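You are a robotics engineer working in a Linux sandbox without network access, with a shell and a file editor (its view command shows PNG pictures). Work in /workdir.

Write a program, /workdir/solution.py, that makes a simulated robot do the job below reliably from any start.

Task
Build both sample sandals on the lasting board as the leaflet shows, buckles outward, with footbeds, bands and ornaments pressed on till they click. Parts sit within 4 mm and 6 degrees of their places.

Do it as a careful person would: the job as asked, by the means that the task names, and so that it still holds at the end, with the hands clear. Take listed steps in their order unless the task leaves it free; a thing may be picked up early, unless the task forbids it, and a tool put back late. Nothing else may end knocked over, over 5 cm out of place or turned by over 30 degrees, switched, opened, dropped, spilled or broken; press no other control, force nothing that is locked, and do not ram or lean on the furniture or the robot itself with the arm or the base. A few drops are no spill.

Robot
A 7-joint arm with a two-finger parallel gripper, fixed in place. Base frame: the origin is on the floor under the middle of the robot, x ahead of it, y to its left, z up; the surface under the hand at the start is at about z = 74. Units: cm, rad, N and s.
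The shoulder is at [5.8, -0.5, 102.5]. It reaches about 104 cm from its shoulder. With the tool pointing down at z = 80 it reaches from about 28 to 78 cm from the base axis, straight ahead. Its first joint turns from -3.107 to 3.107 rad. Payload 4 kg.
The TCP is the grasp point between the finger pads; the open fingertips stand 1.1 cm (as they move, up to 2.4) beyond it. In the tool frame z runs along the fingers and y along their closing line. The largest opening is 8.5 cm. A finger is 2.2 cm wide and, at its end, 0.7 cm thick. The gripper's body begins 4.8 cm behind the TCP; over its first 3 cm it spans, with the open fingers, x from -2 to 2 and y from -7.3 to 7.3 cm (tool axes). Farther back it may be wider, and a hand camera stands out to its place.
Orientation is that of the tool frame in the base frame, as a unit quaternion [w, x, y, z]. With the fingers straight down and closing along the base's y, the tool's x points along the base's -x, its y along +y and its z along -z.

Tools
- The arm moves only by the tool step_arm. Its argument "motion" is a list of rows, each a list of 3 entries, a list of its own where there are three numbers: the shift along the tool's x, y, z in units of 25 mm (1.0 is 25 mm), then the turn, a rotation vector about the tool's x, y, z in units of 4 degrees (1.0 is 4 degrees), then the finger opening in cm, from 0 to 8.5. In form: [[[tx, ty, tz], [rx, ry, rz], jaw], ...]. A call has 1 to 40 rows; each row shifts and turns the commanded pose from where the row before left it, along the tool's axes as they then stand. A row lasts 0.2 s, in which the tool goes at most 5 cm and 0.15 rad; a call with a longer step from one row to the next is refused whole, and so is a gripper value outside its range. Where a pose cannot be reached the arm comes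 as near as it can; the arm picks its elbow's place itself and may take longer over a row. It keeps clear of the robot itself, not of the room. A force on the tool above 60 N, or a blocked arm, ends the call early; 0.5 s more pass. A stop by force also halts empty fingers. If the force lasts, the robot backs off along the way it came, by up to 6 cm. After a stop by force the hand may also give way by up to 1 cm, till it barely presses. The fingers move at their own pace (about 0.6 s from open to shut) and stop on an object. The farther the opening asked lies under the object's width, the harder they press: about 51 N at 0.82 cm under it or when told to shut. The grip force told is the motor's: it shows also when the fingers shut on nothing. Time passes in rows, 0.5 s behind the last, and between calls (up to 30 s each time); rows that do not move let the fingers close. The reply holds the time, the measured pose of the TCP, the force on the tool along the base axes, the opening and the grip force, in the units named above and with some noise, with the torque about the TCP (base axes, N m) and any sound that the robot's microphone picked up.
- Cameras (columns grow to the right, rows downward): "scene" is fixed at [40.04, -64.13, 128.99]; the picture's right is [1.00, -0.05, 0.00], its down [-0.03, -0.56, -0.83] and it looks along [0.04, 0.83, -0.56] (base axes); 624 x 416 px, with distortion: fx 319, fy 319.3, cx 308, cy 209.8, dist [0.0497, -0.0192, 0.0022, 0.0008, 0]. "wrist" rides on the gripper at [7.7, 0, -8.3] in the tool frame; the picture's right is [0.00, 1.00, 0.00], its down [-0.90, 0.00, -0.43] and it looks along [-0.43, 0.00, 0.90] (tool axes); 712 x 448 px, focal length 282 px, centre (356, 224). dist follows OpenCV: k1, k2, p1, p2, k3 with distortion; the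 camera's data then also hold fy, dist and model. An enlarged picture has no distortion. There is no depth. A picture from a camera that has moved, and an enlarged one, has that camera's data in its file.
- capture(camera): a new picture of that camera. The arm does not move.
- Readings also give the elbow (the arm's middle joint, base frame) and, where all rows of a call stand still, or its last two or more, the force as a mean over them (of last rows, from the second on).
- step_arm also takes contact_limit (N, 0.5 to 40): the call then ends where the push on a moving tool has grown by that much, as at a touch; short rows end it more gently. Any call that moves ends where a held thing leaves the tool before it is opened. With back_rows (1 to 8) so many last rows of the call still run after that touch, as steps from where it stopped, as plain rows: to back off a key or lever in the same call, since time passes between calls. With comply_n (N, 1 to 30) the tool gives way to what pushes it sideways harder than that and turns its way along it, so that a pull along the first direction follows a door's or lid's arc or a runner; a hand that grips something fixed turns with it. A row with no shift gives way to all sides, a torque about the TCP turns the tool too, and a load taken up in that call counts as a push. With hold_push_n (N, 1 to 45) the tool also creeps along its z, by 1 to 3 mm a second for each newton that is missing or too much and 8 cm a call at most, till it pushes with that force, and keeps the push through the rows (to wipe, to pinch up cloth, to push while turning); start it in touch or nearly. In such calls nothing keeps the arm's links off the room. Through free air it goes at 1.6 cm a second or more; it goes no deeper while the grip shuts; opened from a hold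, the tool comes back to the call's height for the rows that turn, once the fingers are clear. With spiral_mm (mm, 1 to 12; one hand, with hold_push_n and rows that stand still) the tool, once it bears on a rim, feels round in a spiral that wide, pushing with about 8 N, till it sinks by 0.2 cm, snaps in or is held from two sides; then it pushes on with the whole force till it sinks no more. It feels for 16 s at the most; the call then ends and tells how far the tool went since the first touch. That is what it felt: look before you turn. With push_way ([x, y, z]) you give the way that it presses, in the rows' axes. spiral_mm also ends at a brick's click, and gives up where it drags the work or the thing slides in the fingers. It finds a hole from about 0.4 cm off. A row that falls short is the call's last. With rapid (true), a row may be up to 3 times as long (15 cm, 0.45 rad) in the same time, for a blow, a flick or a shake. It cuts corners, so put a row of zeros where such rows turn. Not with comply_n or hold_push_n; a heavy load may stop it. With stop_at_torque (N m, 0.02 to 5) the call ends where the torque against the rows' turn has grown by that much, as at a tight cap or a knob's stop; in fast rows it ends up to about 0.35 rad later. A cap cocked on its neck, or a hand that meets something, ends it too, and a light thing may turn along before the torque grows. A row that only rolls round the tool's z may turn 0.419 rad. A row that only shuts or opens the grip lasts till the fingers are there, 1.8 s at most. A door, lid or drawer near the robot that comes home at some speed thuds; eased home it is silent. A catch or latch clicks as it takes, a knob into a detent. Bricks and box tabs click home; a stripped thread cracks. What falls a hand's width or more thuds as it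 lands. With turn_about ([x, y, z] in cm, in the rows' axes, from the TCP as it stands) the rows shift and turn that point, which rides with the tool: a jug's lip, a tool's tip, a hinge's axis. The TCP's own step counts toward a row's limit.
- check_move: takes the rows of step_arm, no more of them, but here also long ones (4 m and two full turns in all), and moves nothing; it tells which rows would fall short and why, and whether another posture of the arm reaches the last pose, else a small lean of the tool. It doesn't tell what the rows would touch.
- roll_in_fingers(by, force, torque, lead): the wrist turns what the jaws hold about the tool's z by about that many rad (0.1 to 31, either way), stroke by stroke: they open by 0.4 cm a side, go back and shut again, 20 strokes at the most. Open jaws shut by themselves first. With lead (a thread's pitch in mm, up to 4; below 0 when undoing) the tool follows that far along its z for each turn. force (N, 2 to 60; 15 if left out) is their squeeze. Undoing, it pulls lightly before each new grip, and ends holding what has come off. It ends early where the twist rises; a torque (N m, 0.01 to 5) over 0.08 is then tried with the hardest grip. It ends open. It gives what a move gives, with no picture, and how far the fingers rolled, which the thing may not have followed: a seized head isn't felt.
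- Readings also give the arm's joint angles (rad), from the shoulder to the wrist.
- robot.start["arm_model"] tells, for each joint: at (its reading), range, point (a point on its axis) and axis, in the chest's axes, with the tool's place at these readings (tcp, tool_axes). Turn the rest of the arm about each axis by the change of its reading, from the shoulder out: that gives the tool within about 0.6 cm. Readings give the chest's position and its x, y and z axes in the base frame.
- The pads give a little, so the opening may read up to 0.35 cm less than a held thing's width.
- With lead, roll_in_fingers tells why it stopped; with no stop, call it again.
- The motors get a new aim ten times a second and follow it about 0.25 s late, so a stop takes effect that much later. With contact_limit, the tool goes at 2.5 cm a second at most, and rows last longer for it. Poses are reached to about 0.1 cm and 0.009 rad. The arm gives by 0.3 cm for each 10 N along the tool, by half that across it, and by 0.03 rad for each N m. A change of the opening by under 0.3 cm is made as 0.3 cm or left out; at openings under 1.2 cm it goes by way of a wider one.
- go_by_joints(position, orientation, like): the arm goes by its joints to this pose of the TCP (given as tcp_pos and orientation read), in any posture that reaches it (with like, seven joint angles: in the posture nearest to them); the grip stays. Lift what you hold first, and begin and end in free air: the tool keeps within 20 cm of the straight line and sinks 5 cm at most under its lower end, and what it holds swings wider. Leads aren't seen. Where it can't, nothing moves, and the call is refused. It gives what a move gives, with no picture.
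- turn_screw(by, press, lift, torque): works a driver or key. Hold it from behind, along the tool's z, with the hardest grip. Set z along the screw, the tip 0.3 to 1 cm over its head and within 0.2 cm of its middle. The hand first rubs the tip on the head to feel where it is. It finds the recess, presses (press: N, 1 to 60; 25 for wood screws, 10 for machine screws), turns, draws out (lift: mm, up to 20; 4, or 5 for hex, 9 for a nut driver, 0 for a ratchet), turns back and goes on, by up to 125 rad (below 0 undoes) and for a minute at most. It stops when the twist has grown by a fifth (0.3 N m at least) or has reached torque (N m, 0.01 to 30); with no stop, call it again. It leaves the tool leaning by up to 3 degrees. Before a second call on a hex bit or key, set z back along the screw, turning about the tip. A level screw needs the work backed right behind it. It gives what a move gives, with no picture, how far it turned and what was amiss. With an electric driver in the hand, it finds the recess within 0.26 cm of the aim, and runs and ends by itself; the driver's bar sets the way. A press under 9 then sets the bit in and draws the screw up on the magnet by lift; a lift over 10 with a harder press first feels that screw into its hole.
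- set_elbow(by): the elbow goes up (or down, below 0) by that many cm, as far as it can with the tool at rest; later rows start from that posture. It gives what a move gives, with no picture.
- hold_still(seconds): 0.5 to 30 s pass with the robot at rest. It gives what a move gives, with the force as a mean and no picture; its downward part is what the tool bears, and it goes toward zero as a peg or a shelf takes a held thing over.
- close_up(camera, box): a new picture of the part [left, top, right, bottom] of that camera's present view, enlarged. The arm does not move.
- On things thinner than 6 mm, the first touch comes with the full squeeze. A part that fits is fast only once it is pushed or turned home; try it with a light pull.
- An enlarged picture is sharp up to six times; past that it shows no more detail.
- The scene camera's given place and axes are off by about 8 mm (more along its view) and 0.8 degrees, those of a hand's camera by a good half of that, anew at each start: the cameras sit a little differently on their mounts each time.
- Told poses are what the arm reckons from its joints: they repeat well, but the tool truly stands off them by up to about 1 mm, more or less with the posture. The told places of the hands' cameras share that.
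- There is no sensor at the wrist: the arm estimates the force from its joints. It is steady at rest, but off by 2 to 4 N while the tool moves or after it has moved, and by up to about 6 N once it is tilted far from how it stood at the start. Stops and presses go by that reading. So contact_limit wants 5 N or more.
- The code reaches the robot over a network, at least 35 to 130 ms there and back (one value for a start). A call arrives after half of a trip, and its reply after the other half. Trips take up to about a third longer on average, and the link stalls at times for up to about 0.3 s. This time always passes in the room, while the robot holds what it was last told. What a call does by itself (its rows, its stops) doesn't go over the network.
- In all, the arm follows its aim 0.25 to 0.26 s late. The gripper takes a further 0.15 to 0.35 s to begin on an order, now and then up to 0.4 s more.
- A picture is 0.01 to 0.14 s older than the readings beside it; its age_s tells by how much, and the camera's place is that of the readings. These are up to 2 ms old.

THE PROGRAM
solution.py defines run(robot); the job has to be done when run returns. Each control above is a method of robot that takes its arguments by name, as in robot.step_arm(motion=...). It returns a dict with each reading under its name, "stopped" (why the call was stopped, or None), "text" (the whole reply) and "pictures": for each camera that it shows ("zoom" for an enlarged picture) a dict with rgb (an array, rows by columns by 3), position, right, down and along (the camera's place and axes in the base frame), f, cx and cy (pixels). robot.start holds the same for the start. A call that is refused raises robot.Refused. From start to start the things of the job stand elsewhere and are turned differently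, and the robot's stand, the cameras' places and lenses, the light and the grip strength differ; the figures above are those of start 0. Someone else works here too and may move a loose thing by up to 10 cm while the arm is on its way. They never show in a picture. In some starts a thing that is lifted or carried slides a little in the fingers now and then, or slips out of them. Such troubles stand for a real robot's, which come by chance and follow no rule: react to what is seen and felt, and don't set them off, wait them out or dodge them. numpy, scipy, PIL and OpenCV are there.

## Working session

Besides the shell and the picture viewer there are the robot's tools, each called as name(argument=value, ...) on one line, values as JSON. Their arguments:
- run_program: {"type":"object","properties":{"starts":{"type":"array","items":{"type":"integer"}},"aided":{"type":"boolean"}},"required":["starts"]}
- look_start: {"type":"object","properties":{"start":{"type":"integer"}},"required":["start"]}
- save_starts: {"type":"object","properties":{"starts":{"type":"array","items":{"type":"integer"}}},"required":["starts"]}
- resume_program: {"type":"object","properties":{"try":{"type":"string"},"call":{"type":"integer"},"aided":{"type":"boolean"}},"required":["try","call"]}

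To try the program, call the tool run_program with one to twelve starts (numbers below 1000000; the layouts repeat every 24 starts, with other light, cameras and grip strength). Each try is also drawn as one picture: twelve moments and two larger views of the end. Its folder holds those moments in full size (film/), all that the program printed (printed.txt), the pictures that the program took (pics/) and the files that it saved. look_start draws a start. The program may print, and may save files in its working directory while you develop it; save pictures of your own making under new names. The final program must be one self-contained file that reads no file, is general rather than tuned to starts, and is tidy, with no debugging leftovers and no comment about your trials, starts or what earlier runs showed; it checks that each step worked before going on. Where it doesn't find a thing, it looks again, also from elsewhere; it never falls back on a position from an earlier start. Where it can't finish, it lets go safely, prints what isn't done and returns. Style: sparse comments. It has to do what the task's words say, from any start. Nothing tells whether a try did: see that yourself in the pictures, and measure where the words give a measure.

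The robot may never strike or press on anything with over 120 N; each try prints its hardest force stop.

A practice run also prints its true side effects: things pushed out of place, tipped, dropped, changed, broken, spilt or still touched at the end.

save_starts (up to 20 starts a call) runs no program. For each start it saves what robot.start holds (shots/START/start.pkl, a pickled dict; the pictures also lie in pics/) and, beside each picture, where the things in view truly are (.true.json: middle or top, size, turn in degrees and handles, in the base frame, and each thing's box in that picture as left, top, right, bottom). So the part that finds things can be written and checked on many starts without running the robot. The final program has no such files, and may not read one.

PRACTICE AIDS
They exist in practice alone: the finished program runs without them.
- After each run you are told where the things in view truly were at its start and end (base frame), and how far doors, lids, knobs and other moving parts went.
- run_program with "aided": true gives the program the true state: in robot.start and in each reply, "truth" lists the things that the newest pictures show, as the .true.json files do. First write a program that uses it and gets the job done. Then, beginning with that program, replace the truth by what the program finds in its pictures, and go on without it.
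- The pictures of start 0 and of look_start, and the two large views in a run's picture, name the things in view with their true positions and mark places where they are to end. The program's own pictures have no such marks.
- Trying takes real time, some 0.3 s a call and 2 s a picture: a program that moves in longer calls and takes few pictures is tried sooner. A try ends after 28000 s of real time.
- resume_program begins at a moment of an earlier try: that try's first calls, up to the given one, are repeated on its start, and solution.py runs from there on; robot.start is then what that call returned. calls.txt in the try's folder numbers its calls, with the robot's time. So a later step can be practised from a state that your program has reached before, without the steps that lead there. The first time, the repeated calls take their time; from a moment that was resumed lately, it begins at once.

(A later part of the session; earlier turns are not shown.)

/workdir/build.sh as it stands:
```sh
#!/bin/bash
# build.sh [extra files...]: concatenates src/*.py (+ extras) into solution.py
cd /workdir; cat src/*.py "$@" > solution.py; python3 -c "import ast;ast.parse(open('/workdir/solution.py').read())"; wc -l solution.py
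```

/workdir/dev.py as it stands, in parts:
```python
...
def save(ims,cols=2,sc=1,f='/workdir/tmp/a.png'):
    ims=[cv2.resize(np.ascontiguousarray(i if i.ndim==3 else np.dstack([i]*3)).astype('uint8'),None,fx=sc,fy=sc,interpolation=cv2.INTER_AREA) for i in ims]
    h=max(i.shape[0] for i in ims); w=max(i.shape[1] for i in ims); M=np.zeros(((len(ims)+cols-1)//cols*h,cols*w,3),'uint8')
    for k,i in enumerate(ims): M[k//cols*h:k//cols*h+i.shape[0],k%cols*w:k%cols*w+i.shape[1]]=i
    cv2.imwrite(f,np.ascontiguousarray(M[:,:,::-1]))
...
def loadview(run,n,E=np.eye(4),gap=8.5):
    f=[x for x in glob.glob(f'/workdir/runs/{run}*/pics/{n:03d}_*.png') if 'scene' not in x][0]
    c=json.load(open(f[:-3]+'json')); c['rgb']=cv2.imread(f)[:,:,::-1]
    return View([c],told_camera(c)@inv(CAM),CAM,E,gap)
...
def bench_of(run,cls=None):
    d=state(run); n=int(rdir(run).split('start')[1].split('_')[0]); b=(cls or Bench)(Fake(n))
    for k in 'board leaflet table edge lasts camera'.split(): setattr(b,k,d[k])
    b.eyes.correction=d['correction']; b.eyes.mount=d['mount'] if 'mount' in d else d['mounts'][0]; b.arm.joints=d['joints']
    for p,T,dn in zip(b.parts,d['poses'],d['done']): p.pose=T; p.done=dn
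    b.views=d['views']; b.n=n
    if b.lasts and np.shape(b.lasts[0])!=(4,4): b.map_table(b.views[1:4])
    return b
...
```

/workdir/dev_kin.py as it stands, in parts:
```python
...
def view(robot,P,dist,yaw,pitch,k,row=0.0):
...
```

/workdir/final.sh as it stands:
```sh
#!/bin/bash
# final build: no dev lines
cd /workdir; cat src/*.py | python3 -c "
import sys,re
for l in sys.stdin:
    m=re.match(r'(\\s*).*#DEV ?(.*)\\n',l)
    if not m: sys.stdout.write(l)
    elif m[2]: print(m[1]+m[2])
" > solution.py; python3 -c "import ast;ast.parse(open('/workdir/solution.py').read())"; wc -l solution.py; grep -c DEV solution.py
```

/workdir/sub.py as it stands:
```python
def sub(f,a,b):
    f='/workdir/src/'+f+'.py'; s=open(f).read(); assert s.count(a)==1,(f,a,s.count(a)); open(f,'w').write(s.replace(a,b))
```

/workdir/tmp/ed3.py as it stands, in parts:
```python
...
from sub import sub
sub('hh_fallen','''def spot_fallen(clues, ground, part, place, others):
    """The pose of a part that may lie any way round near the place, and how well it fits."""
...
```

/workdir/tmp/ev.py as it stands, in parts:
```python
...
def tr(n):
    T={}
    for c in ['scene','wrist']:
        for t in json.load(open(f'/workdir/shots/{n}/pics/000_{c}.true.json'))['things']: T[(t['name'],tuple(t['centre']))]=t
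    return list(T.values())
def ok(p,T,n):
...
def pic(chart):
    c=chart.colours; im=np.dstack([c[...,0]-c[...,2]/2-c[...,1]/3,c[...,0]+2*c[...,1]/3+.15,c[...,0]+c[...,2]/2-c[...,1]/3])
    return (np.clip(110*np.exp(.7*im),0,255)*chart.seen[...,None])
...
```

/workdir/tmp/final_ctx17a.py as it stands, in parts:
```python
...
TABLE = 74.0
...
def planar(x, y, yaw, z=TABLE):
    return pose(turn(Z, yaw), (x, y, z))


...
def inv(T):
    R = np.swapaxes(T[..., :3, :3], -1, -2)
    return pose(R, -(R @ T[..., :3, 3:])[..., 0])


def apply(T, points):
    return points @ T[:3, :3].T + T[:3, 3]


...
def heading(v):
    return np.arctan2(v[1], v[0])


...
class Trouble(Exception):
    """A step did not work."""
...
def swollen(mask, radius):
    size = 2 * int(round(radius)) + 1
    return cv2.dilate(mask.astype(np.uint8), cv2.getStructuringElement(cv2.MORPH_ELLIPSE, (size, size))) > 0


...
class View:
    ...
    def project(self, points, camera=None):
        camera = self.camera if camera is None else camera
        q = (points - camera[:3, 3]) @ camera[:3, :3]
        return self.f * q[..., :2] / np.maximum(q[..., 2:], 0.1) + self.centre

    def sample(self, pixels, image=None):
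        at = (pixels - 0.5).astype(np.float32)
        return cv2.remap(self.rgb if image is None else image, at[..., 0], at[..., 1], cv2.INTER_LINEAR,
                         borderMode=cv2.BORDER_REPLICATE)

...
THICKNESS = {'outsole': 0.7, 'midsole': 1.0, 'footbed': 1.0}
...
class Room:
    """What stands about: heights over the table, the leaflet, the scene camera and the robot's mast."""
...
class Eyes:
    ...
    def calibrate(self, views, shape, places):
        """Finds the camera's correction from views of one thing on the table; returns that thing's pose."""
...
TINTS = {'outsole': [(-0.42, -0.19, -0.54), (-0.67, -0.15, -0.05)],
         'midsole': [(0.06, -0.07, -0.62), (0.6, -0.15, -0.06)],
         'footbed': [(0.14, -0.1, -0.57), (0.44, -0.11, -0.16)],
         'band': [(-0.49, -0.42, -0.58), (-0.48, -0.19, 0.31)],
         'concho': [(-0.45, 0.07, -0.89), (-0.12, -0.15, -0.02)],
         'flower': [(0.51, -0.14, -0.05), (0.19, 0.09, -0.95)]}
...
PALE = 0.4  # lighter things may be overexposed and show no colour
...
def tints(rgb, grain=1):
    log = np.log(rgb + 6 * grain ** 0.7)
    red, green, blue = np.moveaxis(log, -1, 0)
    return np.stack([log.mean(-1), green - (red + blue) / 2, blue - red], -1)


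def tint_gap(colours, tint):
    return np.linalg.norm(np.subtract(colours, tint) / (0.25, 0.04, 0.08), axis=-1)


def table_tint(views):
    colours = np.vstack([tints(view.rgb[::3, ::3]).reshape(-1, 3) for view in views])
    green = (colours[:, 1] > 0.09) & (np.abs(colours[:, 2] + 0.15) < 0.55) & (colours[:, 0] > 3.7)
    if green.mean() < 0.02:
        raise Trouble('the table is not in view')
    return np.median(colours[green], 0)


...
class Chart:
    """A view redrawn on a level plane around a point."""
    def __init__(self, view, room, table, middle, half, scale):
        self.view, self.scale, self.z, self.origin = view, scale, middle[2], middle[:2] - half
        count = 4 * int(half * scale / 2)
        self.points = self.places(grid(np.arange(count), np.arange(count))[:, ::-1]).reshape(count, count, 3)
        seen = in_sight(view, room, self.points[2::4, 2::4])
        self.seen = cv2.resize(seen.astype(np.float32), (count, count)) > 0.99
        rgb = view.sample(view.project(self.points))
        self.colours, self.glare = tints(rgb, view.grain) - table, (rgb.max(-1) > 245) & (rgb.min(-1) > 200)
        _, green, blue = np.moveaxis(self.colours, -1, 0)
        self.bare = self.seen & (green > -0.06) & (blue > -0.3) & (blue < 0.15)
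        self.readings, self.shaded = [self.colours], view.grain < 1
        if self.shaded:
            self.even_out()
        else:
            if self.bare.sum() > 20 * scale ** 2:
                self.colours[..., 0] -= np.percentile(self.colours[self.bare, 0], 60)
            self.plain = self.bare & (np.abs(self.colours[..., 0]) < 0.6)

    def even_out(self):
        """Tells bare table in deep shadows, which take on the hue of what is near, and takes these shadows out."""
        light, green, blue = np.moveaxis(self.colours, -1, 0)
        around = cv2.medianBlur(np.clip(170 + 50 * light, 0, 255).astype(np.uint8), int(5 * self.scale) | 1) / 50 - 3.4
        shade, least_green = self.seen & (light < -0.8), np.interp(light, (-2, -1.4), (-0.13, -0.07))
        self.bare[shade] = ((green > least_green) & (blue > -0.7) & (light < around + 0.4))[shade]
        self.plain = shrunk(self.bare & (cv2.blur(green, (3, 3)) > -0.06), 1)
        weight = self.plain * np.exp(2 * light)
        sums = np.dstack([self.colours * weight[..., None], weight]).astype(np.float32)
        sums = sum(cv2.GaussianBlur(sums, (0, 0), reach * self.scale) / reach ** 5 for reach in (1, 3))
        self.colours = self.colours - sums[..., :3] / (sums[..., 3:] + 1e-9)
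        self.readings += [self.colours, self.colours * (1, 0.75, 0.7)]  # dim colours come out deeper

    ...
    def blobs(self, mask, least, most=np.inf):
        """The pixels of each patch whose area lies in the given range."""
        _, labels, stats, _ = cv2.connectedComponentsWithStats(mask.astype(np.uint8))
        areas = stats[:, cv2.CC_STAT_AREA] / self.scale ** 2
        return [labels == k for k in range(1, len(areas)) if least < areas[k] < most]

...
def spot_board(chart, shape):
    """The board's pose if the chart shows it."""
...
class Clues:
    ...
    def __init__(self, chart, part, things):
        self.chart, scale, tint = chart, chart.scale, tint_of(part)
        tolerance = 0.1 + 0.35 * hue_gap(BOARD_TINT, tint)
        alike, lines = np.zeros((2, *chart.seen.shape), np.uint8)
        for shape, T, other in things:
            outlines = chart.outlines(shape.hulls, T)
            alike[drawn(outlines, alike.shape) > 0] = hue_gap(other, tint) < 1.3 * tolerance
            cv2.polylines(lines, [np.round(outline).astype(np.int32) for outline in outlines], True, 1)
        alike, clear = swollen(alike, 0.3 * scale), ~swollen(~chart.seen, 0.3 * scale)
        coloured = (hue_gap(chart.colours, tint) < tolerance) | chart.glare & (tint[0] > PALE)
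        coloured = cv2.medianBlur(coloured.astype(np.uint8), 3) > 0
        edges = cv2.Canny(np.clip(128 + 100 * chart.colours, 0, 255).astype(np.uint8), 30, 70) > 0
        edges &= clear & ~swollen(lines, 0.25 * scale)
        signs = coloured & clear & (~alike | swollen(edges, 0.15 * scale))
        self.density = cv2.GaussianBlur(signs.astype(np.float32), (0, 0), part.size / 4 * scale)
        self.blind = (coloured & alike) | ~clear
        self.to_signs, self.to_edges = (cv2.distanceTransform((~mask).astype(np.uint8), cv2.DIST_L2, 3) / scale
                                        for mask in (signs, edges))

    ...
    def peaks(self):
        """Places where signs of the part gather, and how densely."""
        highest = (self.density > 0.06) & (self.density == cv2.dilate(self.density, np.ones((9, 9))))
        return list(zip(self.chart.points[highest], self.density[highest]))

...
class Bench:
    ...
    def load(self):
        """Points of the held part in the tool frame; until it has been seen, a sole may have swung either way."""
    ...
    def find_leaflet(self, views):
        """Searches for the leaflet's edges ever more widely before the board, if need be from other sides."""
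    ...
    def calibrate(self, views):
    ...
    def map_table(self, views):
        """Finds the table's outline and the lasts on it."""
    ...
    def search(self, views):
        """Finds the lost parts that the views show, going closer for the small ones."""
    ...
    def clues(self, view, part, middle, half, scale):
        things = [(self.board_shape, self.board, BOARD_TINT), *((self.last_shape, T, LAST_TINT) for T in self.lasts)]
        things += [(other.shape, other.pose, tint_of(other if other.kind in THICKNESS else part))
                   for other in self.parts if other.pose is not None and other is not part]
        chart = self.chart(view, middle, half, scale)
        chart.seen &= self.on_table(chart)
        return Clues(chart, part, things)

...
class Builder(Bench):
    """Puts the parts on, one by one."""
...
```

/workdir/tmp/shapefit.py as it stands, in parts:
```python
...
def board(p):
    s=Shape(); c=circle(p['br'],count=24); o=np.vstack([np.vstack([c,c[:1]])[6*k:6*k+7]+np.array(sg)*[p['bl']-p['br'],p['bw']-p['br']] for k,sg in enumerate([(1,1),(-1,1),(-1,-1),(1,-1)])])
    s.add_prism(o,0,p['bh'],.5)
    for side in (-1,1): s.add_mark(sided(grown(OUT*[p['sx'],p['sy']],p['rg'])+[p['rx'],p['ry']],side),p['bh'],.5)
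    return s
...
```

View /workdir/tmp/a.png

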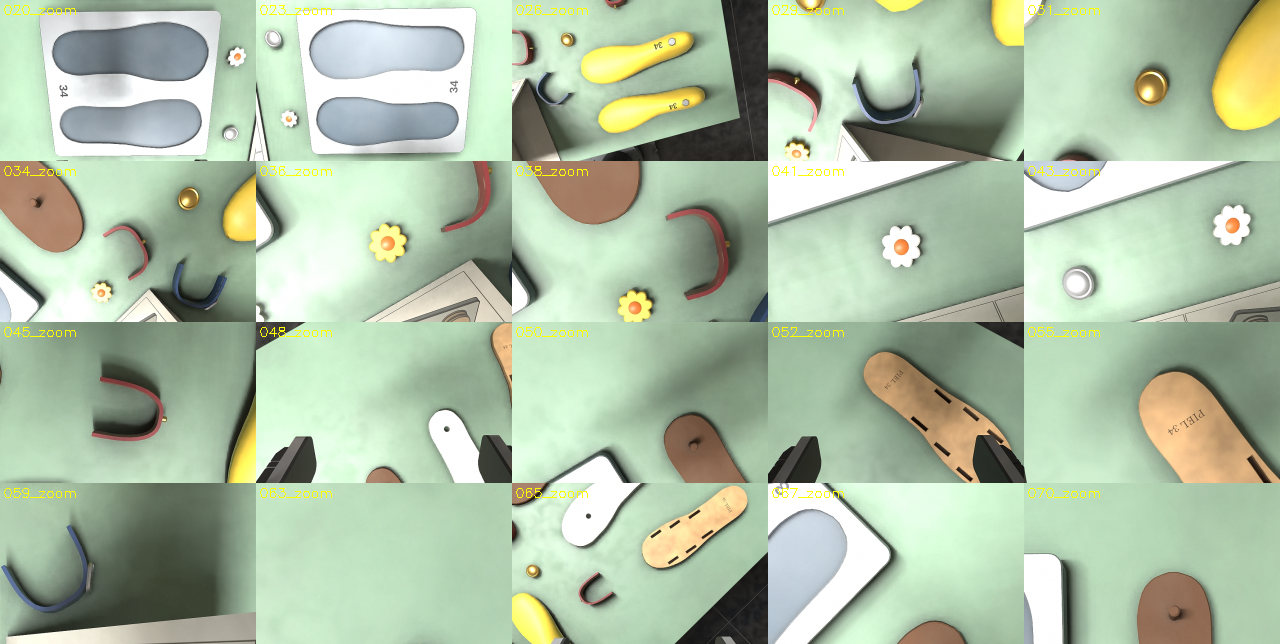

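```bash
cd /workdir
cat > tmp/ed.py <<'E'
import sys; sys.path.insert(0,'.')
from sub import sub
sub('h_find', """    colours = np.vstack([tints(view.rgb[::3, ::3]).reshape(-1, 3) for view in views])
    green = (colours[:, 1] > 0.09) & (np.abs(colours[:, 2] + 0.15) < 0.55) & (colours[:, 0] > 3.7)
""", """    rgb = np.vstack([view.rgb[::3, ::3].reshape(-1, 3) for view in views])
    colours = tints(rgb)
    green = (colours[:, 1] > 0.09) & (np.abs(colours[:, 2] + 0.15) < 0.55) & (colours[:, 0] > 3.7) & (rgb[:, 1] < 250)
""")
sub('h_find', """        self.readings, self.shaded = [self.colours], view.grain < 1
""", """        self.washed = self.washed_out(rgb)
        self.bare |= self.washed
        self.readings, self.shaded = [self.colours], view.grain < 1
""")
sub('h_find', """    def even_out(self):
""", """    def washed_out(self, rgb):
        \"\"\"Where the table is overexposed: glare into which its green fades with no edge, or that fills the chart.\"\"\"
        bright = self.seen & (rgb[..., 1] > 245) & (rgb.min(-1) > 170) & (np.abs(rgb[..., 2] - rgb[..., 0]) < 35)
        smooth = cv2.morphologyEx(rgb.min(-1), cv2.MORPH_GRADIENT, np.ones((3, 3))) < 20
        washed = np.zeros_like(bright)
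        for blob in self.blobs(bright & smooth, 10):
            if (blob & self.bare).sum() > 5 * self.scale ** 2 or blob.sum() > 0.6 * self.seen.sum():
                washed |= blob
        return bright & swollen(washed, 2)

    def even_out(self):
""")
sub('hh_fallen', """        alike, lines = np.zeros((2, *chart.seen.shape), np.uint8)
""", """        alike, lines = chart.washed & chart.glare, np.zeros(chart.seen.shape, np.uint8)
""")
E
python3 tmp/ed.py; grep -n "def swollen" -A6 src/*.py; grep -n "def shrunk" -A4 src/*.py
cat > tmp/w1.py <<'E'
exec(open('dev.py').read())
exec(open('tmp/ev.py').read().split("RUNS=")[0].split("exec(open('dev.py').read())")[1])
class F(Fake):
    def __init__(s,n): s.start=pickle.load(open(f'/workdir/shots/{n}/start.pkl','rb'))
b=Builder(F(1306)); V=[loadview('083_start1306',n) for n in (4,6,9,12,14,17,20,23)]
b.table=table_tint(V[:1]); print(b.table)
b.board=spot_board(b.chart(V[0],V[0].camera[:3,3],60,2),b.board_shape); b.board=planar(*b.board[:2,3],heading(b.board[:,0])); print(b.board[:3,3])
it=iter(V[4:]); b.look_at=lambda *a,**k: next(it)
b.find_leaflet([V[1]]); b.calibrate([V[1]]); views=V[1:4]
for v in views: v.camera=v.told@b.eyes.correction
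def no(*a,**k): raise Trouble('x')
b.look_at=no
b.map_table(views); e=apply(inv(b.board),np.c_[b.edge,np.full(len(b.edge),74)]); n=1306
print(n,'edge',e.min(0)[:2].round(),e.max(0)[:2].round(),'lasts',[apply(inv(b.board),T[:3,3])[:2].round().tolist() for T in b.lasts])
P=[]; b.examine=lambda place,r:P.append(place); b.search(views)
print([p.name+':'+('LOST' if p.pose is None else ok(p,p.pose,n)) for p in b.parts[:6]],len(P),'places; missed',[(t['name'],t['centre']) for t in tr(n) if ('band' in t['name'] or 'orna' in t['name']) and min(np.linalg.norm((q-t['centre'])[:2]) for q in P)>3])
wide=[]
for v in views:
    chart=b.chart(v,v.camera[:3,3],50,4); im=pic(chart); cv2.polylines(im,[np.round((b.edge-chart.origin)*4).astype(int)],True,(255,0,0)); wide+=[im,np.dstack([chart.bare*150+chart.seen*60,chart.bare*150+chart.seen*60,(chart.bare&~chart.washed)*150+chart.seen*60])]
save(wide[::2]+wide[1::2],3,1)
p=b.parts[5]; print(p.name)
for v in views:
    eye=v.camera[:3,3]; print([(q[:2].round(1).tolist(),round(float(d),2)) for q,d in sorted(b.clues(v,p,eye,1.1*(eye[2]-TABLE),6).peaks(),key=lambda k:-k[1])[:6]])
E
python3 tmp/w1.py
```

```text
src/b_shapes.py:115:def swollen(mask, radius):
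src/b_shapes.py-116-    size = 2 * int(round(radius)) + 1
src/b_shapes.py-117-    return cv2.dilate(mask.astype(np.uint8), cv2.getStructuringElement(cv2.MORPH_ELLIPSE, (size, size))) > 0
src/b_shapes.py:111:def shrunk(mask, by):
src/b_shapes.py-112-    return cv2.erode(mask.astype(np.uint8), np.ones((2 * by + 1, 2 * by + 1))) > 0
src/b_shapes.py-113-
src/b_shapes.py-114-
src/b_shapes.py-115-def swollen(mask, radius):
[ 5.339  0.162 -0.   ]
[66.989 18.042 74.   ]
1306 edge [-39. -59.] [38. 59.] lasts [[-33.0, -43.0], [-24.0, -43.0]]
['left outsole:ok', 'right outsole:ok', 'left midsole:LOST', 'right midsole:ok', 'left footbed:ok', 'right footbed:LOST'] 18 places; missed []
right footbed
[([66.4, 46.7], 0.23)]
[([77.8, -29.3], 0.36)]
[([68.5, 48.4], 0.17), ([59.8, 66.6], 0.09)]
```

View /workdir/tmp/a.png

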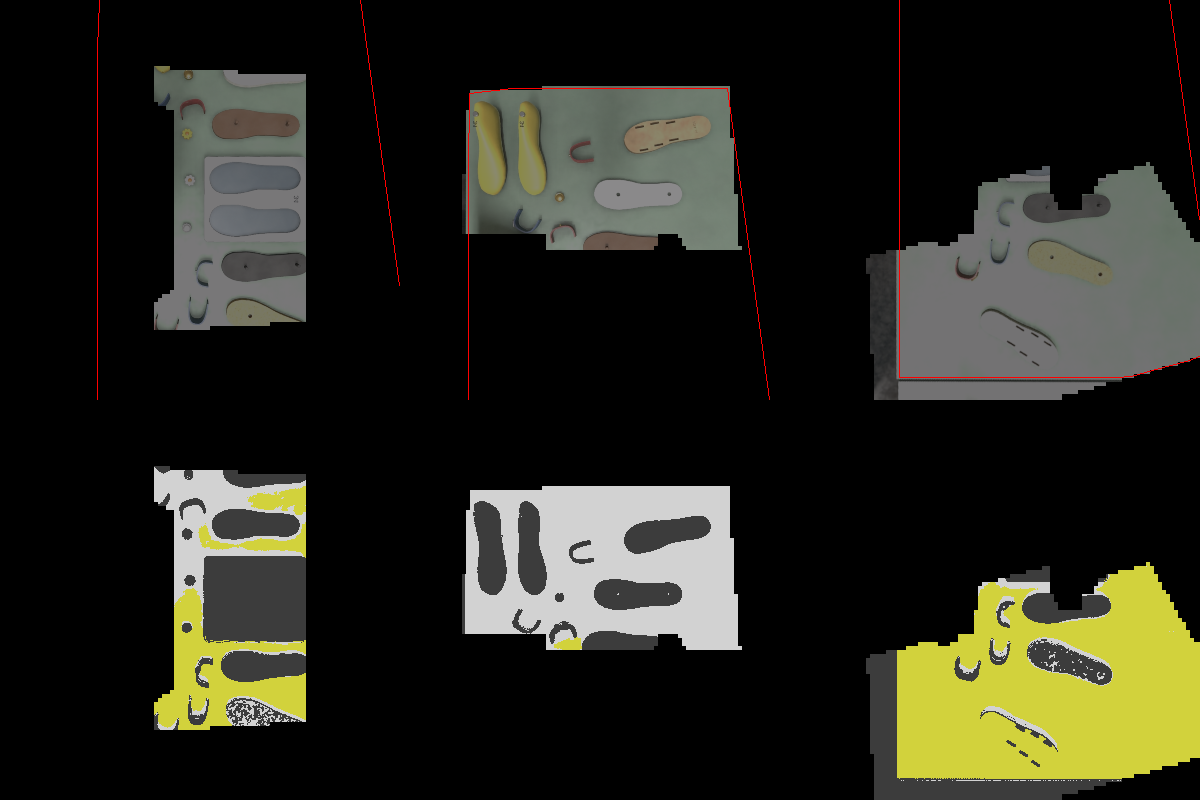

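```bash
cd /workdir; cat > tmp/ed.py <<'E'
import sys; sys.path.insert(0,'.')
from sub import sub
sub('h_find', """        rgb = view.sample(view.project(self.points))
""", """        self.table, self.rgb = table, view.sample(view.project(self.points))
        rgb = self.rgb
""")
sub('h_find', """        self.bare = self.seen & (green > -0.06) & (blue > -0.3) & (blue < 0.15)
        self.washed = self.washed_out(rgb)
""", """        self.bare = self.seen & (green > -0.06) & (blue > -0.3) & (blue < 0.15) & (rgb[..., 0] < 250)
        self.washed = self.washed_out(rgb)
""")
sub('h_find', """    def like(self, tint, slack=1):
        gap = tint_gap(self.readings, tint).min(0) * ~(self.glare & (tint[0] > PALE))
""", """    def burnt(self, tint):
        \"\"\"Which pixels are overexposed the way that a thing of this tint would be.\"\"\"
        if tint[0] > PALE:
            return self.glare
        _, green, blue = self.table + tint
        shares = np.exp([-blue / 2, green, blue / 2])
        expected = np.minimum((self.rgb / shares).max(-1, keepdims=True) * shares, 255)
        return (self.rgb.max(-1) > 250) & ~self.glare & (np.abs(expected - self.rgb).max(-1) < 15) & (tint[0] > 0)

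    def like(self, tint, slack=1):
        gap = tint_gap(self.readings, tint).min(0) * ~self.burnt(tint)
""")
sub('hh_fallen', """| chart.glare & (tint[0] > PALE)""", """| chart.burnt(tint)""")
E
python3 tmp/ed.py; python3 tmp/w1.py; ./build.sh tmp/dbg.py
```

```text
[ 5.339  0.162 -0.   ]
[66.989 18.042 74.   ]
1306 edge [-39. -59.] [38. 59.] lasts [[-33.0, -43.0], [-24.0, -43.0]]
['left outsole:ok', 'right outsole:ok', 'left midsole:ok', 'right midsole:ok', 'left footbed:ok', 'right footbed:LOST'] 18 places; missed []
right footbed
[([66.7, 46.7], 0.22)]
[([77.8, -29.3], 0.36)]
[([69.0, 48.1], 0.14), ([59.8, 66.7], 0.09)]
2564 solution.py
```

run_program(starts=[1306])

```text
start 1306: the program ran to its end; ended at 1041 s after 588 calls; force stops 0; side effects: none; picture: runs/085_start1306/film.png
truly, at the start (base frame, cm): left outsole middle [67.5, -0.9, 75.1], turned 91.0 degrees; left midsole middle [70.9, 48.9, 74.5], turned 110.0 degrees; right outsole middle [70.0, 34.8, 75.1], turned 87.0 degrees; right midsole middle [70.4, -14.2, 74.5], turned 89.0 degrees; left footbed middle [77.6, -29.7, 74.5], turned 79.0 degrees; toe band middle [51.4, -4.9, 75.0], turned -15.0 degrees; flower ornament middle [51.0, 13.3, 74.5], turned 99.0 degrees; buckle band middle [44.9, 50.2, 75.0], turned -167.0 degrees; instep band middle [55.8, -24.4, 75.1], turned -101.0 degrees; concho ornament middle [50.6, -13.5, 74.5], turned -180.0 degrees; right footbed middle [58.0, 67.6, 74.5], turned -59.0 degrees; toe band middle [54.2, 36.4, 75.0], turned -79.0 degrees; flower ornament middle [50.3, 1.5, 74.5], turned 73.0 degrees; buckle band middle [42.4, -7.2, 75.0], turned -152.0 degrees; instep band middle [52.9, 46.2, 75.1], turned -172.0 degrees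; concho ornament middle [50.2, 25.2, 74.5], turned 89.0 degrees
truly, at the end (base frame, cm): left outsole middle [67.2, 12.8, 76.7], turned 90.0 degrees; left midsole middle [67.1, 12.9, 76.9], turned 90.0 degrees; right outsole middle [67.2, 23.3, 76.7], turned 90.0 degrees; right midsole middle [67.2, 23.3, 76.9], turned 89.0 degrees; left footbed middle [67.2, 12.8, 78.0], turned 90.0 degrees; toe band middle [60.5, 13.1, 79.8], turned -90.0 degrees; flower ornament middle [60.5, 13.1, 81.8], turned 90.0 degrees; buckle band middle [64.4, 12.7, 80.1], turned 90.0 degrees; instep band middle [68.3, 12.7, 80.8], turned 90.0 degrees; concho ornament middle [68.3, 12.7, 83.8], turned -136.0 degrees; right footbed middle [67.2, 23.3, 78.0], turned 89.0 degrees; toe band middle [60.5, 23.2, 79.8], turned 89.0 degrees; flower ornament middle [60.5, 23.2, 81.8], turned 179.0 degrees; buckle band middle [64.4, 23.5, 80.1], turned 89.0 degrees; instep band middle [68.3, 23.5, 80.8], turned 89.0 degrees; concho ornament middle [68.3, 23.5, 83.8], turned 118.0 degrees
right toe band: it is not where it was
Both sandals are built.
```

```bash
cd /workdir; cp -r src tmp/src_ctx17b; grep -n "TROUBLE\|study\|peaks\|identify" runs/085_start1306/log.txt | cut -c1-170 | head -40; sed -n '/^class Chart/,/def even_out/p' src/h_find.py; grep -n "glare\|alike" src/*.py
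```

```text
24:[21] identify left instep band (58.81,-24.97,75.10 y79.3 t90.0) 1.0
25:[21] identify None None 0
28:[23] identify left concho (50.59,-13.44,74.00 y90.8 t0.0) 0.98
31:[25] identify left toe band (51.91,-2.91,75.00 y164.6 t90.0) 0.97
34:[27] identify None None 0
37:[29] identify right flower (50.27,1.58,74.00 y118.0 t0.0) 1.0
42:[33] identify right buckle band (43.45,-9.13,75.00 y-152.1 t90.0) 0.94
43:[33] identify right buckle band (43.84,-10.13,75.00 y-143.3 t90.0) 0.43
48:[37] identify left flower (50.97,13.29,74.00 y98.7 t0.0) 1.0
53:[41] identify right concho (50.22,25.27,74.00 y90.2 t0.0) 0.9
58:[45] identify right toe band (56.08,36.77,75.00 y100.7 t90.0) 0.99
61:[47] identify right instep band (53.25,43.34,75.10 y8.5 t90.0) 0.98
64:[49] identify left buckle band (45.37,48.09,75.00 y13.0 t90.0) 0.98
652:[439] TROUBLE it is not where it was
662:[446] identify right toe band (60.49,43.36,75.00 y104.0 t90.0) 0.97
class Chart:
    """A view redrawn on a level plane around a point."""

    def __init__(self, view, room, table, middle, half, scale):
        self.view, self.scale, self.z, self.origin = view, scale, middle[2], middle[:2] - half
        count = 4 * int(half * scale / 2)
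        self.points = self.places(grid(np.arange(count), np.arange(count))[:, ::-1]).reshape(count, count, 3)
        seen = in_sight(view, room, self.points[2::4, 2::4])
        self.seen = cv2.resize(seen.astype(np.float32), (count, count)) > 0.99
        self.table, self.rgb = table, view.sample(view.project(self.points))
        rgb = self.rgb
        self.colours, self.glare = tints(rgb, view.grain) - table, (rgb.max(-1) > 245) & (rgb.min(-1) > 200)
        _, green, blue = np.moveaxis(self.colours, -1, 0)
        self.bare = self.seen & (green > -0.06) & (blue > -0.3) & (blue < 0.15) & (rgb[..., 0] < 250)
        self.washed = self.washed_out(rgb)
        self.bare |= self.washed
        self.readings, self.shaded = [self.colours], view.grain < 1
        if self.shaded:
            self.even_out()
        else:
            if self.bare.sum() > 20 * scale ** 2:
                self.colours[..., 0] -= np.percentile(self.colours[self.bare, 0], 60)
            self.plain = self.bare & (np.abs(self.colours[..., 0]) < 0.6)

    def washed_out(self, rgb):
        """Where the table is overexposed: glare into which its green fades with no edge, or that fills the chart."""
        bright = self.seen & (rgb[..., 1] > 245) & (rgb.min(-1) > 170) & (np.abs(rgb[..., 2] - rgb[..., 0]) < 35)
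        smooth = cv2.morphologyEx(rgb.min(-1), cv2.MORPH_GRADIENT, np.ones((3, 3))) < 20
        washed = np.zeros_like(bright)
        for blob in self.blobs(bright & smooth, 10):
            if (blob & self.bare).sum() > 5 * self.scale ** 2 or blob.sum() > 0.6 * self.seen.sum():
                washed |= blob
        return bright & swollen(washed, 2)

    def even_out(self):
src/h_find.py:59:        self.colours, self.glare = tints(rgb, view.grain) - table, (rgb.max(-1) > 245) & (rgb.min(-1) > 200)
src/h_find.py:73:        """Where the table is overexposed: glare into which its green fades with no edge, or that fills the chart."""
src/h_find.py:107:            return self.glare
src/h_find.py:111:        return (self.rgb.max(-1) > 250) & ~self.glare & (np.abs(expected - self.rgb).max(-1) < 15) & (tint[0] > 0)
src/hh_fallen.py:21:        alike, lines = chart.washed & chart.glare, np.zeros(chart.seen.shape, np.uint8)
src/hh_fallen.py:24:            alike[drawn(outlines, alike.shape) > 0] = hue_gap(other, tint) < 1.3 * tolerance
src/hh_fallen.py:26:        alike, clear = swollen(alike, 0.3 * scale), ~swollen(~chart.seen, 0.3 * scale)
src/hh_fallen.py:31:        signs = coloured & clear & (~alike | swollen(edges, 0.15 * scale))
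src/hh_fallen.py:33:        self.blind = (coloured & alike) | ~clear
```

```bash
cd /workdir; cat > tmp/w2.py <<'E'
exec(open('dev.py').read())
import types
old={}
for f in sorted(glob.glob('/workdir/tmp/src_ctx16b/*.py')): exec(compile(open(f).read(),f,'exec'),old)
for run in ['055_start386','068_start580','073_start610','055_start373','067_start567','077_start638','077_start639','054_start58','055_start305','055_start412']:
    try: b=bench_of(run,Builder)
    except Exception as e: print(run,'skip',e); continue
    V=b.views; room=Room(b.camera,b.leaflet)
    t0,t1=old['table_tint'](V[:1]),table_tint(V[:1])
    worst=[]
    for v in V[::3]:
        eye=v.camera[:3,3]; d=(TABLE-eye[2])/min(v.camera[2,2],-.3); mid=np.r_[(eye+d*v.camera[:3,2])[:2],TABLE+1]
        half=max(8,min(40,d*v.size[0]/v.f/2)); sc=10 if half<15 else 4
        a=old['Chart'](v,room,b.table,mid,half,sc); c=Chart(v,room,b.table,mid,half,sc)
        lk=max(np.abs(a.like(t)-c.like(t)).sum() for ts in TINTS.values() for t in ts)/sc**2
        worst.append((round((a.bare!=c.bare).sum()/sc**2,1),round(float(lk),1),v.call))
    print(run,(t1-t0).round(3),'bare',sorted(worst,reverse=True)[:3],'like',sorted(worst,key=lambda w:-w[1])[:2],flush=True)
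    del b,V
E
timeout 550 python3 tmp/w2.py
```

```text
055_start386 [0. 0. 0.] bare [(np.float64(7.6), 52.0, 159), (np.float64(0.8), 6.9, 506), (np.float64(0.4), 4.1, 228)] like [(np.float64(7.6), 52.0, 159), (np.float64(0.8), 6.9, 506)]
068_start580 [0. 0. 0.] bare [(np.float64(0.2), 0.5, 451), (np.float64(0.1), 0.2, 182), (np.float64(0.1), 0.1, 318)] like [(np.float64(0.0), 36.4, 4), (np.float64(0.0), 1.6, 382)]
073_start610 [0. 0. 0.] bare [(np.float64(0.5), 16.9, 590), (np.float64(0.1), 6.5, 176), (np.float64(0.1), 2.1, 366)] like [(np.float64(0.5), 16.9, 590), (np.float64(0.1), 6.5, 176)]
055_start373 [-0.001  0.     0.   ] bare [(np.float64(78.6), 71.5, 226), (np.float64(23.2), 21.8, 204), (np.float64(13.6), 13.5, 9)] like [(np.float64(78.6), 71.5, 226), (np.float64(0.0), 34.8, 150)]
067_start567 [0. 0. 0.] bare [(np.float64(0.1), 0.3, 422), (np.float64(0.0), 28.2, 21), (np.float64(0.0), 3.3, 3)] like [(np.float64(0.0), 28.2, 21), (np.float64(0.0), 3.3, 3)]
077_start638 [0. 0. 0.] bare [(np.float64(0.0), 0.1, 547), (np.float64(0.0), 0.0, 580), (np.float64(0.0), 0.0, 533)] like [(np.float64(0.0), 0.1, 547), (np.float64(0.0), 0.0, 3)]
077_start639 [0. 0. 0.] bare [(np.float64(0.2), 0.3, 467), (np.float64(0.2), 0.3, 334), (np.float64(0.1), 0.3, 525)] like [(np.float64(0.0), 3.0, 120), (np.float64(0.2), 0.3, 334)]
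054_start58 [0. 0. 0.] bare [(np.float64(0.0), 0.0, 1682), (np.float64(0.0), 0.0, 1637), (np.float64(0.0), 0.0, 1590)] like [(np.float64(0.0), 0.0, 14), (np.float64(0.0), 0.0, 53)]
055_start305 [0. 0. 0.] bare [(np.float64(24.3), 6.3, 181), (np.float64(6.2), 2.5, 175), (np.float64(0.2), 30.5, 3)] like [(np.float64(0.2), 30.5, 3), (np.float64(24.3), 6.3, 181)]
055_start412 [0. 0. 0.] bare [(np.float64(0.2), 0.8, 468), (np.float64(0.2), 0.2, 9), (np.float64(0.1), 0.1, 89)] like [(np.float64(0.2), 0.8, 468), (np.float64(0.2), 0.2, 9)]
```

```bash
cd /workdir; cat > tmp/w3.py <<'E'
exec(open('dev.py').read())
old={}
for f in sorted(glob.glob('/workdir/tmp/src_ctx16b/*.py')): exec(compile(open(f).read(),f,'exec'),old)
out=[]
for run,calls in [('055_start373',(226,204,9,150)),('055_start305',(181,3)),('055_start386',(159,)),('068_start580',(4,))]:
    b=bench_of(run,Builder); room=Room(b.camera,b.leaflet)
    for v in b.views:
        if v.call not in calls: continue
        eye=v.camera[:3,3]; d=(TABLE-eye[2])/min(v.camera[2,2],-.3); mid=np.r_[(eye+d*v.camera[:3,2])[:2],TABLE+1]
        half=max(8,min(40,d*v.size[0]/v.f/2)); sc=10 if half<15 else 4
        a=old['Chart'](v,room,b.table,mid,half,sc); c=Chart(v,room,b.table,mid,half,sc)
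        print(run,v.call,{k:[round(float((c.like(t)-a.like(t)).sum()/sc**2)) for t in ts] for k,ts in TINTS.items() if k in THICKNESS})
        im=c.rgb*c.seen[...,None]; im2=im.copy(); im2[c.bare&~a.bare]=(255,0,255); im2[a.bare&~c.bare]=(0,0,255)
        out+=[cv2.resize(i,(260,260)) for i in (im,im2)]
    del b
save(out,4,1)
E
timeout 550 python3 tmp/w3.py
```

```text
055_start373 9 {'outsole': [0, 0], 'midsole': [0, 14], 'footbed': [0, 14]}
055_start373 150 {'outsole': [0, 0], 'midsole': [17, 0], 'footbed': [35, 0]}
055_start373 204 {'outsole': [0, 0], 'midsole': [10, 14], 'footbed': [10, 22]}
055_start373 226 {'outsole': [0, -1], 'midsole': [39, 50], 'footbed': [39, 72]}
055_start305 3 {'outsole': [0, 0], 'midsole': [0, 0], 'footbed': [0, 0]}
055_start305 181 {'outsole': [0, 0], 'midsole': [0, 1], 'footbed': [0, 5]}
055_start386 159 {'outsole': [0, 0], 'midsole': [16, 0], 'footbed': [52, 0]}
068_start580 4 {'outsole': [0, 0], 'midsole': [6, 0], 'footbed': [0, 0]}
```

View /workdir/tmp/a.png

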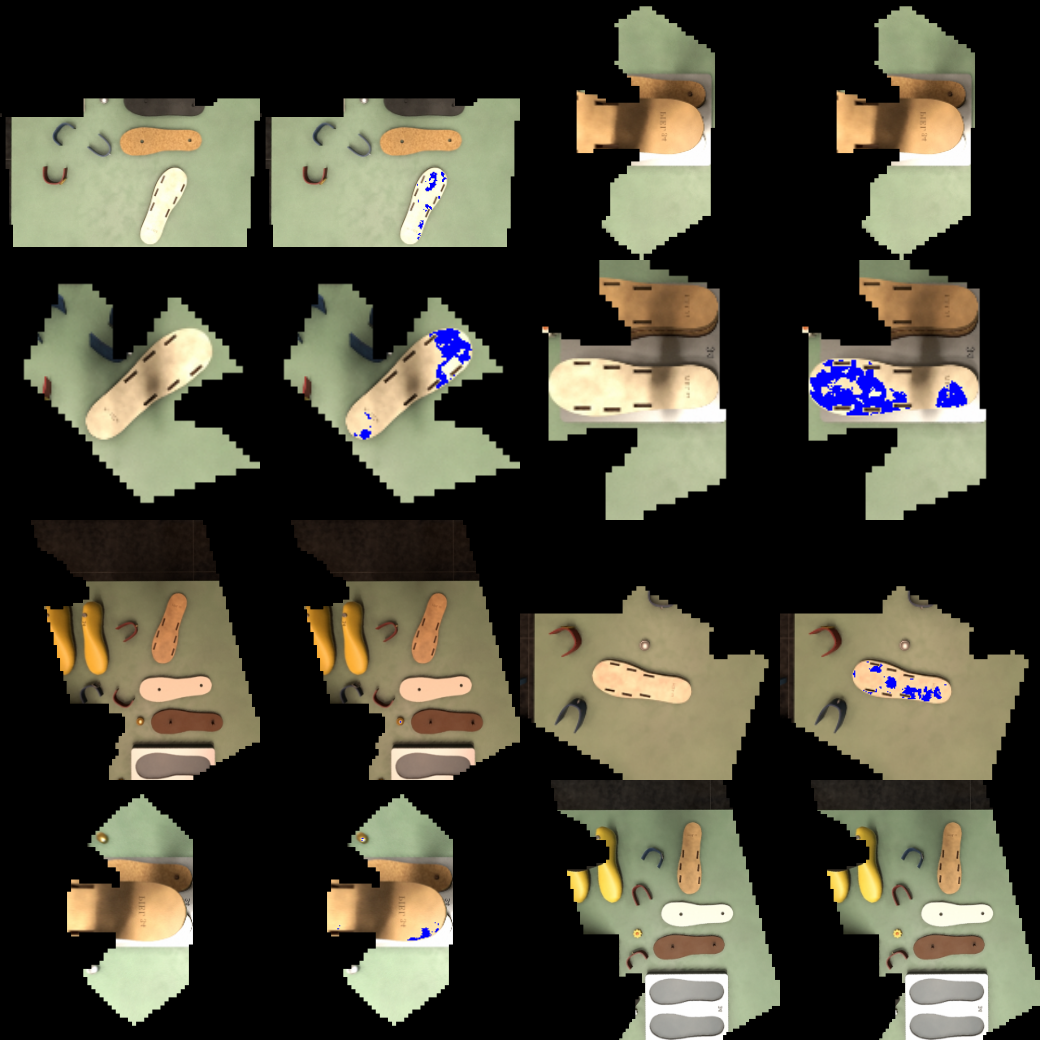

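```bash
cd /workdir; cat > tmp/ed.py <<'E'
import sys; sys.path.insert(0,'.')
from sub import sub
sub('h_find', """        self.table, self.rgb = table, view.sample(view.project(self.points))
        rgb = self.rgb
        self.colours, self.glare = tints(rgb, view.grain) - table, (rgb.max(-1) > 245) & (rgb.min(-1) > 200)
""", """        self.table, self.rgb = table, view.sample(view.project(self.points))
        self.colours = tints(self.rgb, view.grain) - table
        self.glare = (self.rgb.max(-1) > 245) & (self.rgb.min(-1) > 200)
""")
sub('h_find', """(blue < 0.15) & (rgb[..., 0] < 250)
        self.washed = self.washed_out(rgb)
""", """(blue < 0.15) & (self.rgb[..., 0] < 250)
        self.washed = self.washed_out()
""")
sub('h_find', """    def washed_out(self, rgb):
""", """    def washed_out(self):
""")
sub('h_find', """        bright = self.seen & (rgb[..., 1] > 245) & (rgb.min(-1) > 170) & (np.abs(rgb[..., 2] - rgb[..., 0]) < 35)
        smooth = cv2.morphologyEx(rgb.min(-1), cv2.MORPH_GRADIENT, np.ones((3, 3))) < 20
""", """        (red, green, blue), least = np.moveaxis(self.rgb, -1, 0), self.rgb.min(-1)
        bright = self.seen & (green > 245) & (least > 170) & (np.abs(blue - red) < 35)
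        smooth = cv2.morphologyEx(least, cv2.MORPH_GRADIENT, np.ones((3, 3))) < 20
""")
E
python3 tmp/ed.py; python3 tmp/w1.py | head -4; ./final.sh; awk 'length>120' solution.py | wc -l; python3 -m pyflakes solution.py 2>&1 | head; diff tmp/final_ctx17a.py solution.py; cp solution.py tmp/final_ctx17b.py; rm -rf tmp/src_ctx17b; cp -r src tmp/src_ctx17b
```

```text
[ 5.339  0.162 -0.   ]
[66.989 18.042 74.   ]
1306 edge [-39. -59.] [38. 59.] lasts [[-33.0, -43.0], [-24.0, -43.0]]
['left outsole:ok', 'right outsole:ok', 'left midsole:ok', 'right midsole:ok', 'left footbed:ok', 'right footbed:LOST'] 18 places; missed []
2480 solution.py
0
0
python3.13: No module named pyflakes
1047,1048c1047,1049
<     colours = np.vstack([tints(view.rgb[::3, ::3]).reshape(-1, 3) for view in views])
<     green = (colours[:, 1] > 0.09) & (np.abs(colours[:, 2] + 0.15) < 0.55) & (colours[:, 0] > 3.7)
---
>     rgb = np.vstack([view.rgb[::3, ::3].reshape(-1, 3) for view in views])
>     colours = tints(rgb)
>     green = (colours[:, 1] > 0.09) & (np.abs(colours[:, 2] + 0.15) < 0.55) & (colours[:, 0] > 3.7) & (rgb[:, 1] < 250)
1072,1073c1073,1075
<         rgb = view.sample(view.project(self.points))
<         self.colours, self.glare = tints(rgb, view.grain) - table, (rgb.max(-1) > 245) & (rgb.min(-1) > 200)
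---
>         self.table, self.rgb = table, view.sample(view.project(self.points))
>         self.colours = tints(self.rgb, view.grain) - table
>         self.glare = (self.rgb.max(-1) > 245) & (self.rgb.min(-1) > 200)
1075c1077,1079
<         self.bare = self.seen & (green > -0.06) & (blue > -0.3) & (blue < 0.15)
---
>         self.bare = self.seen & (green > -0.06) & (blue > -0.3) & (blue < 0.15) & (self.rgb[..., 0] < 250)
>         self.washed = self.washed_out()
>         self.bare |= self.washed
1083a1088,1098
>     def washed_out(self):
>         """Where the table is overexposed: glare into which its green fades with no edge, or that fills the chart."""
>         (red, green, blue), least = np.moveaxis(self.rgb, -1, 0), self.rgb.min(-1)
>         bright = self.seen & (green > 245) & (least > 170) & (np.abs(blue - red) < 35)
>         smooth = cv2.morphologyEx(least, cv2.MORPH_GRADIENT, np.ones((3, 3))) < 20
>         washed = np.zeros_like(bright)
>         for blob in self.blobs(bright & smooth, 10):
>             if (blob & self.bare).sum() > 5 * self.scale ** 2 or blob.sum() > 0.6 * self.seen.sum():
>                 washed |= blob
>         return bright & swollen(washed, 2)
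> 
1105a1121,1129
>     def burnt(self, tint):
>         """Which pixels are overexposed the way that a thing of this tint would be."""
>         if tint[0] > PALE:
>             return self.glare
>         _, green, blue = self.table + tint
>         shares = np.exp([-blue / 2, green, blue / 2])
>         expected = np.minimum((self.rgb / shares).max(-1, keepdims=True) * shares, 255)
>         return (self.rgb.max(-1) > 250) & ~self.glare & (np.abs(expected - self.rgb).max(-1) < 15) & (tint[0] > 0)
> 
1107c1131
<         gap = tint_gap(self.readings, tint).min(0) * ~(self.glare & (tint[0] > PALE))
---
>         gap = tint_gap(self.readings, tint).min(0) * ~self.burnt(tint)
1271c1295
<         alike, lines = np.zeros((2, *chart.seen.shape), np.uint8)
---
>         alike, lines = chart.washed & chart.glare, np.zeros(chart.seen.shape, np.uint8)
1277c1301
<         coloured = (hue_gap(chart.colours, tint) < tolerance) | chart.glare & (tint[0] > PALE)
---
>         coloured = (hue_gap(chart.colours, tint) < tolerance) | chart.burnt(tint)
```

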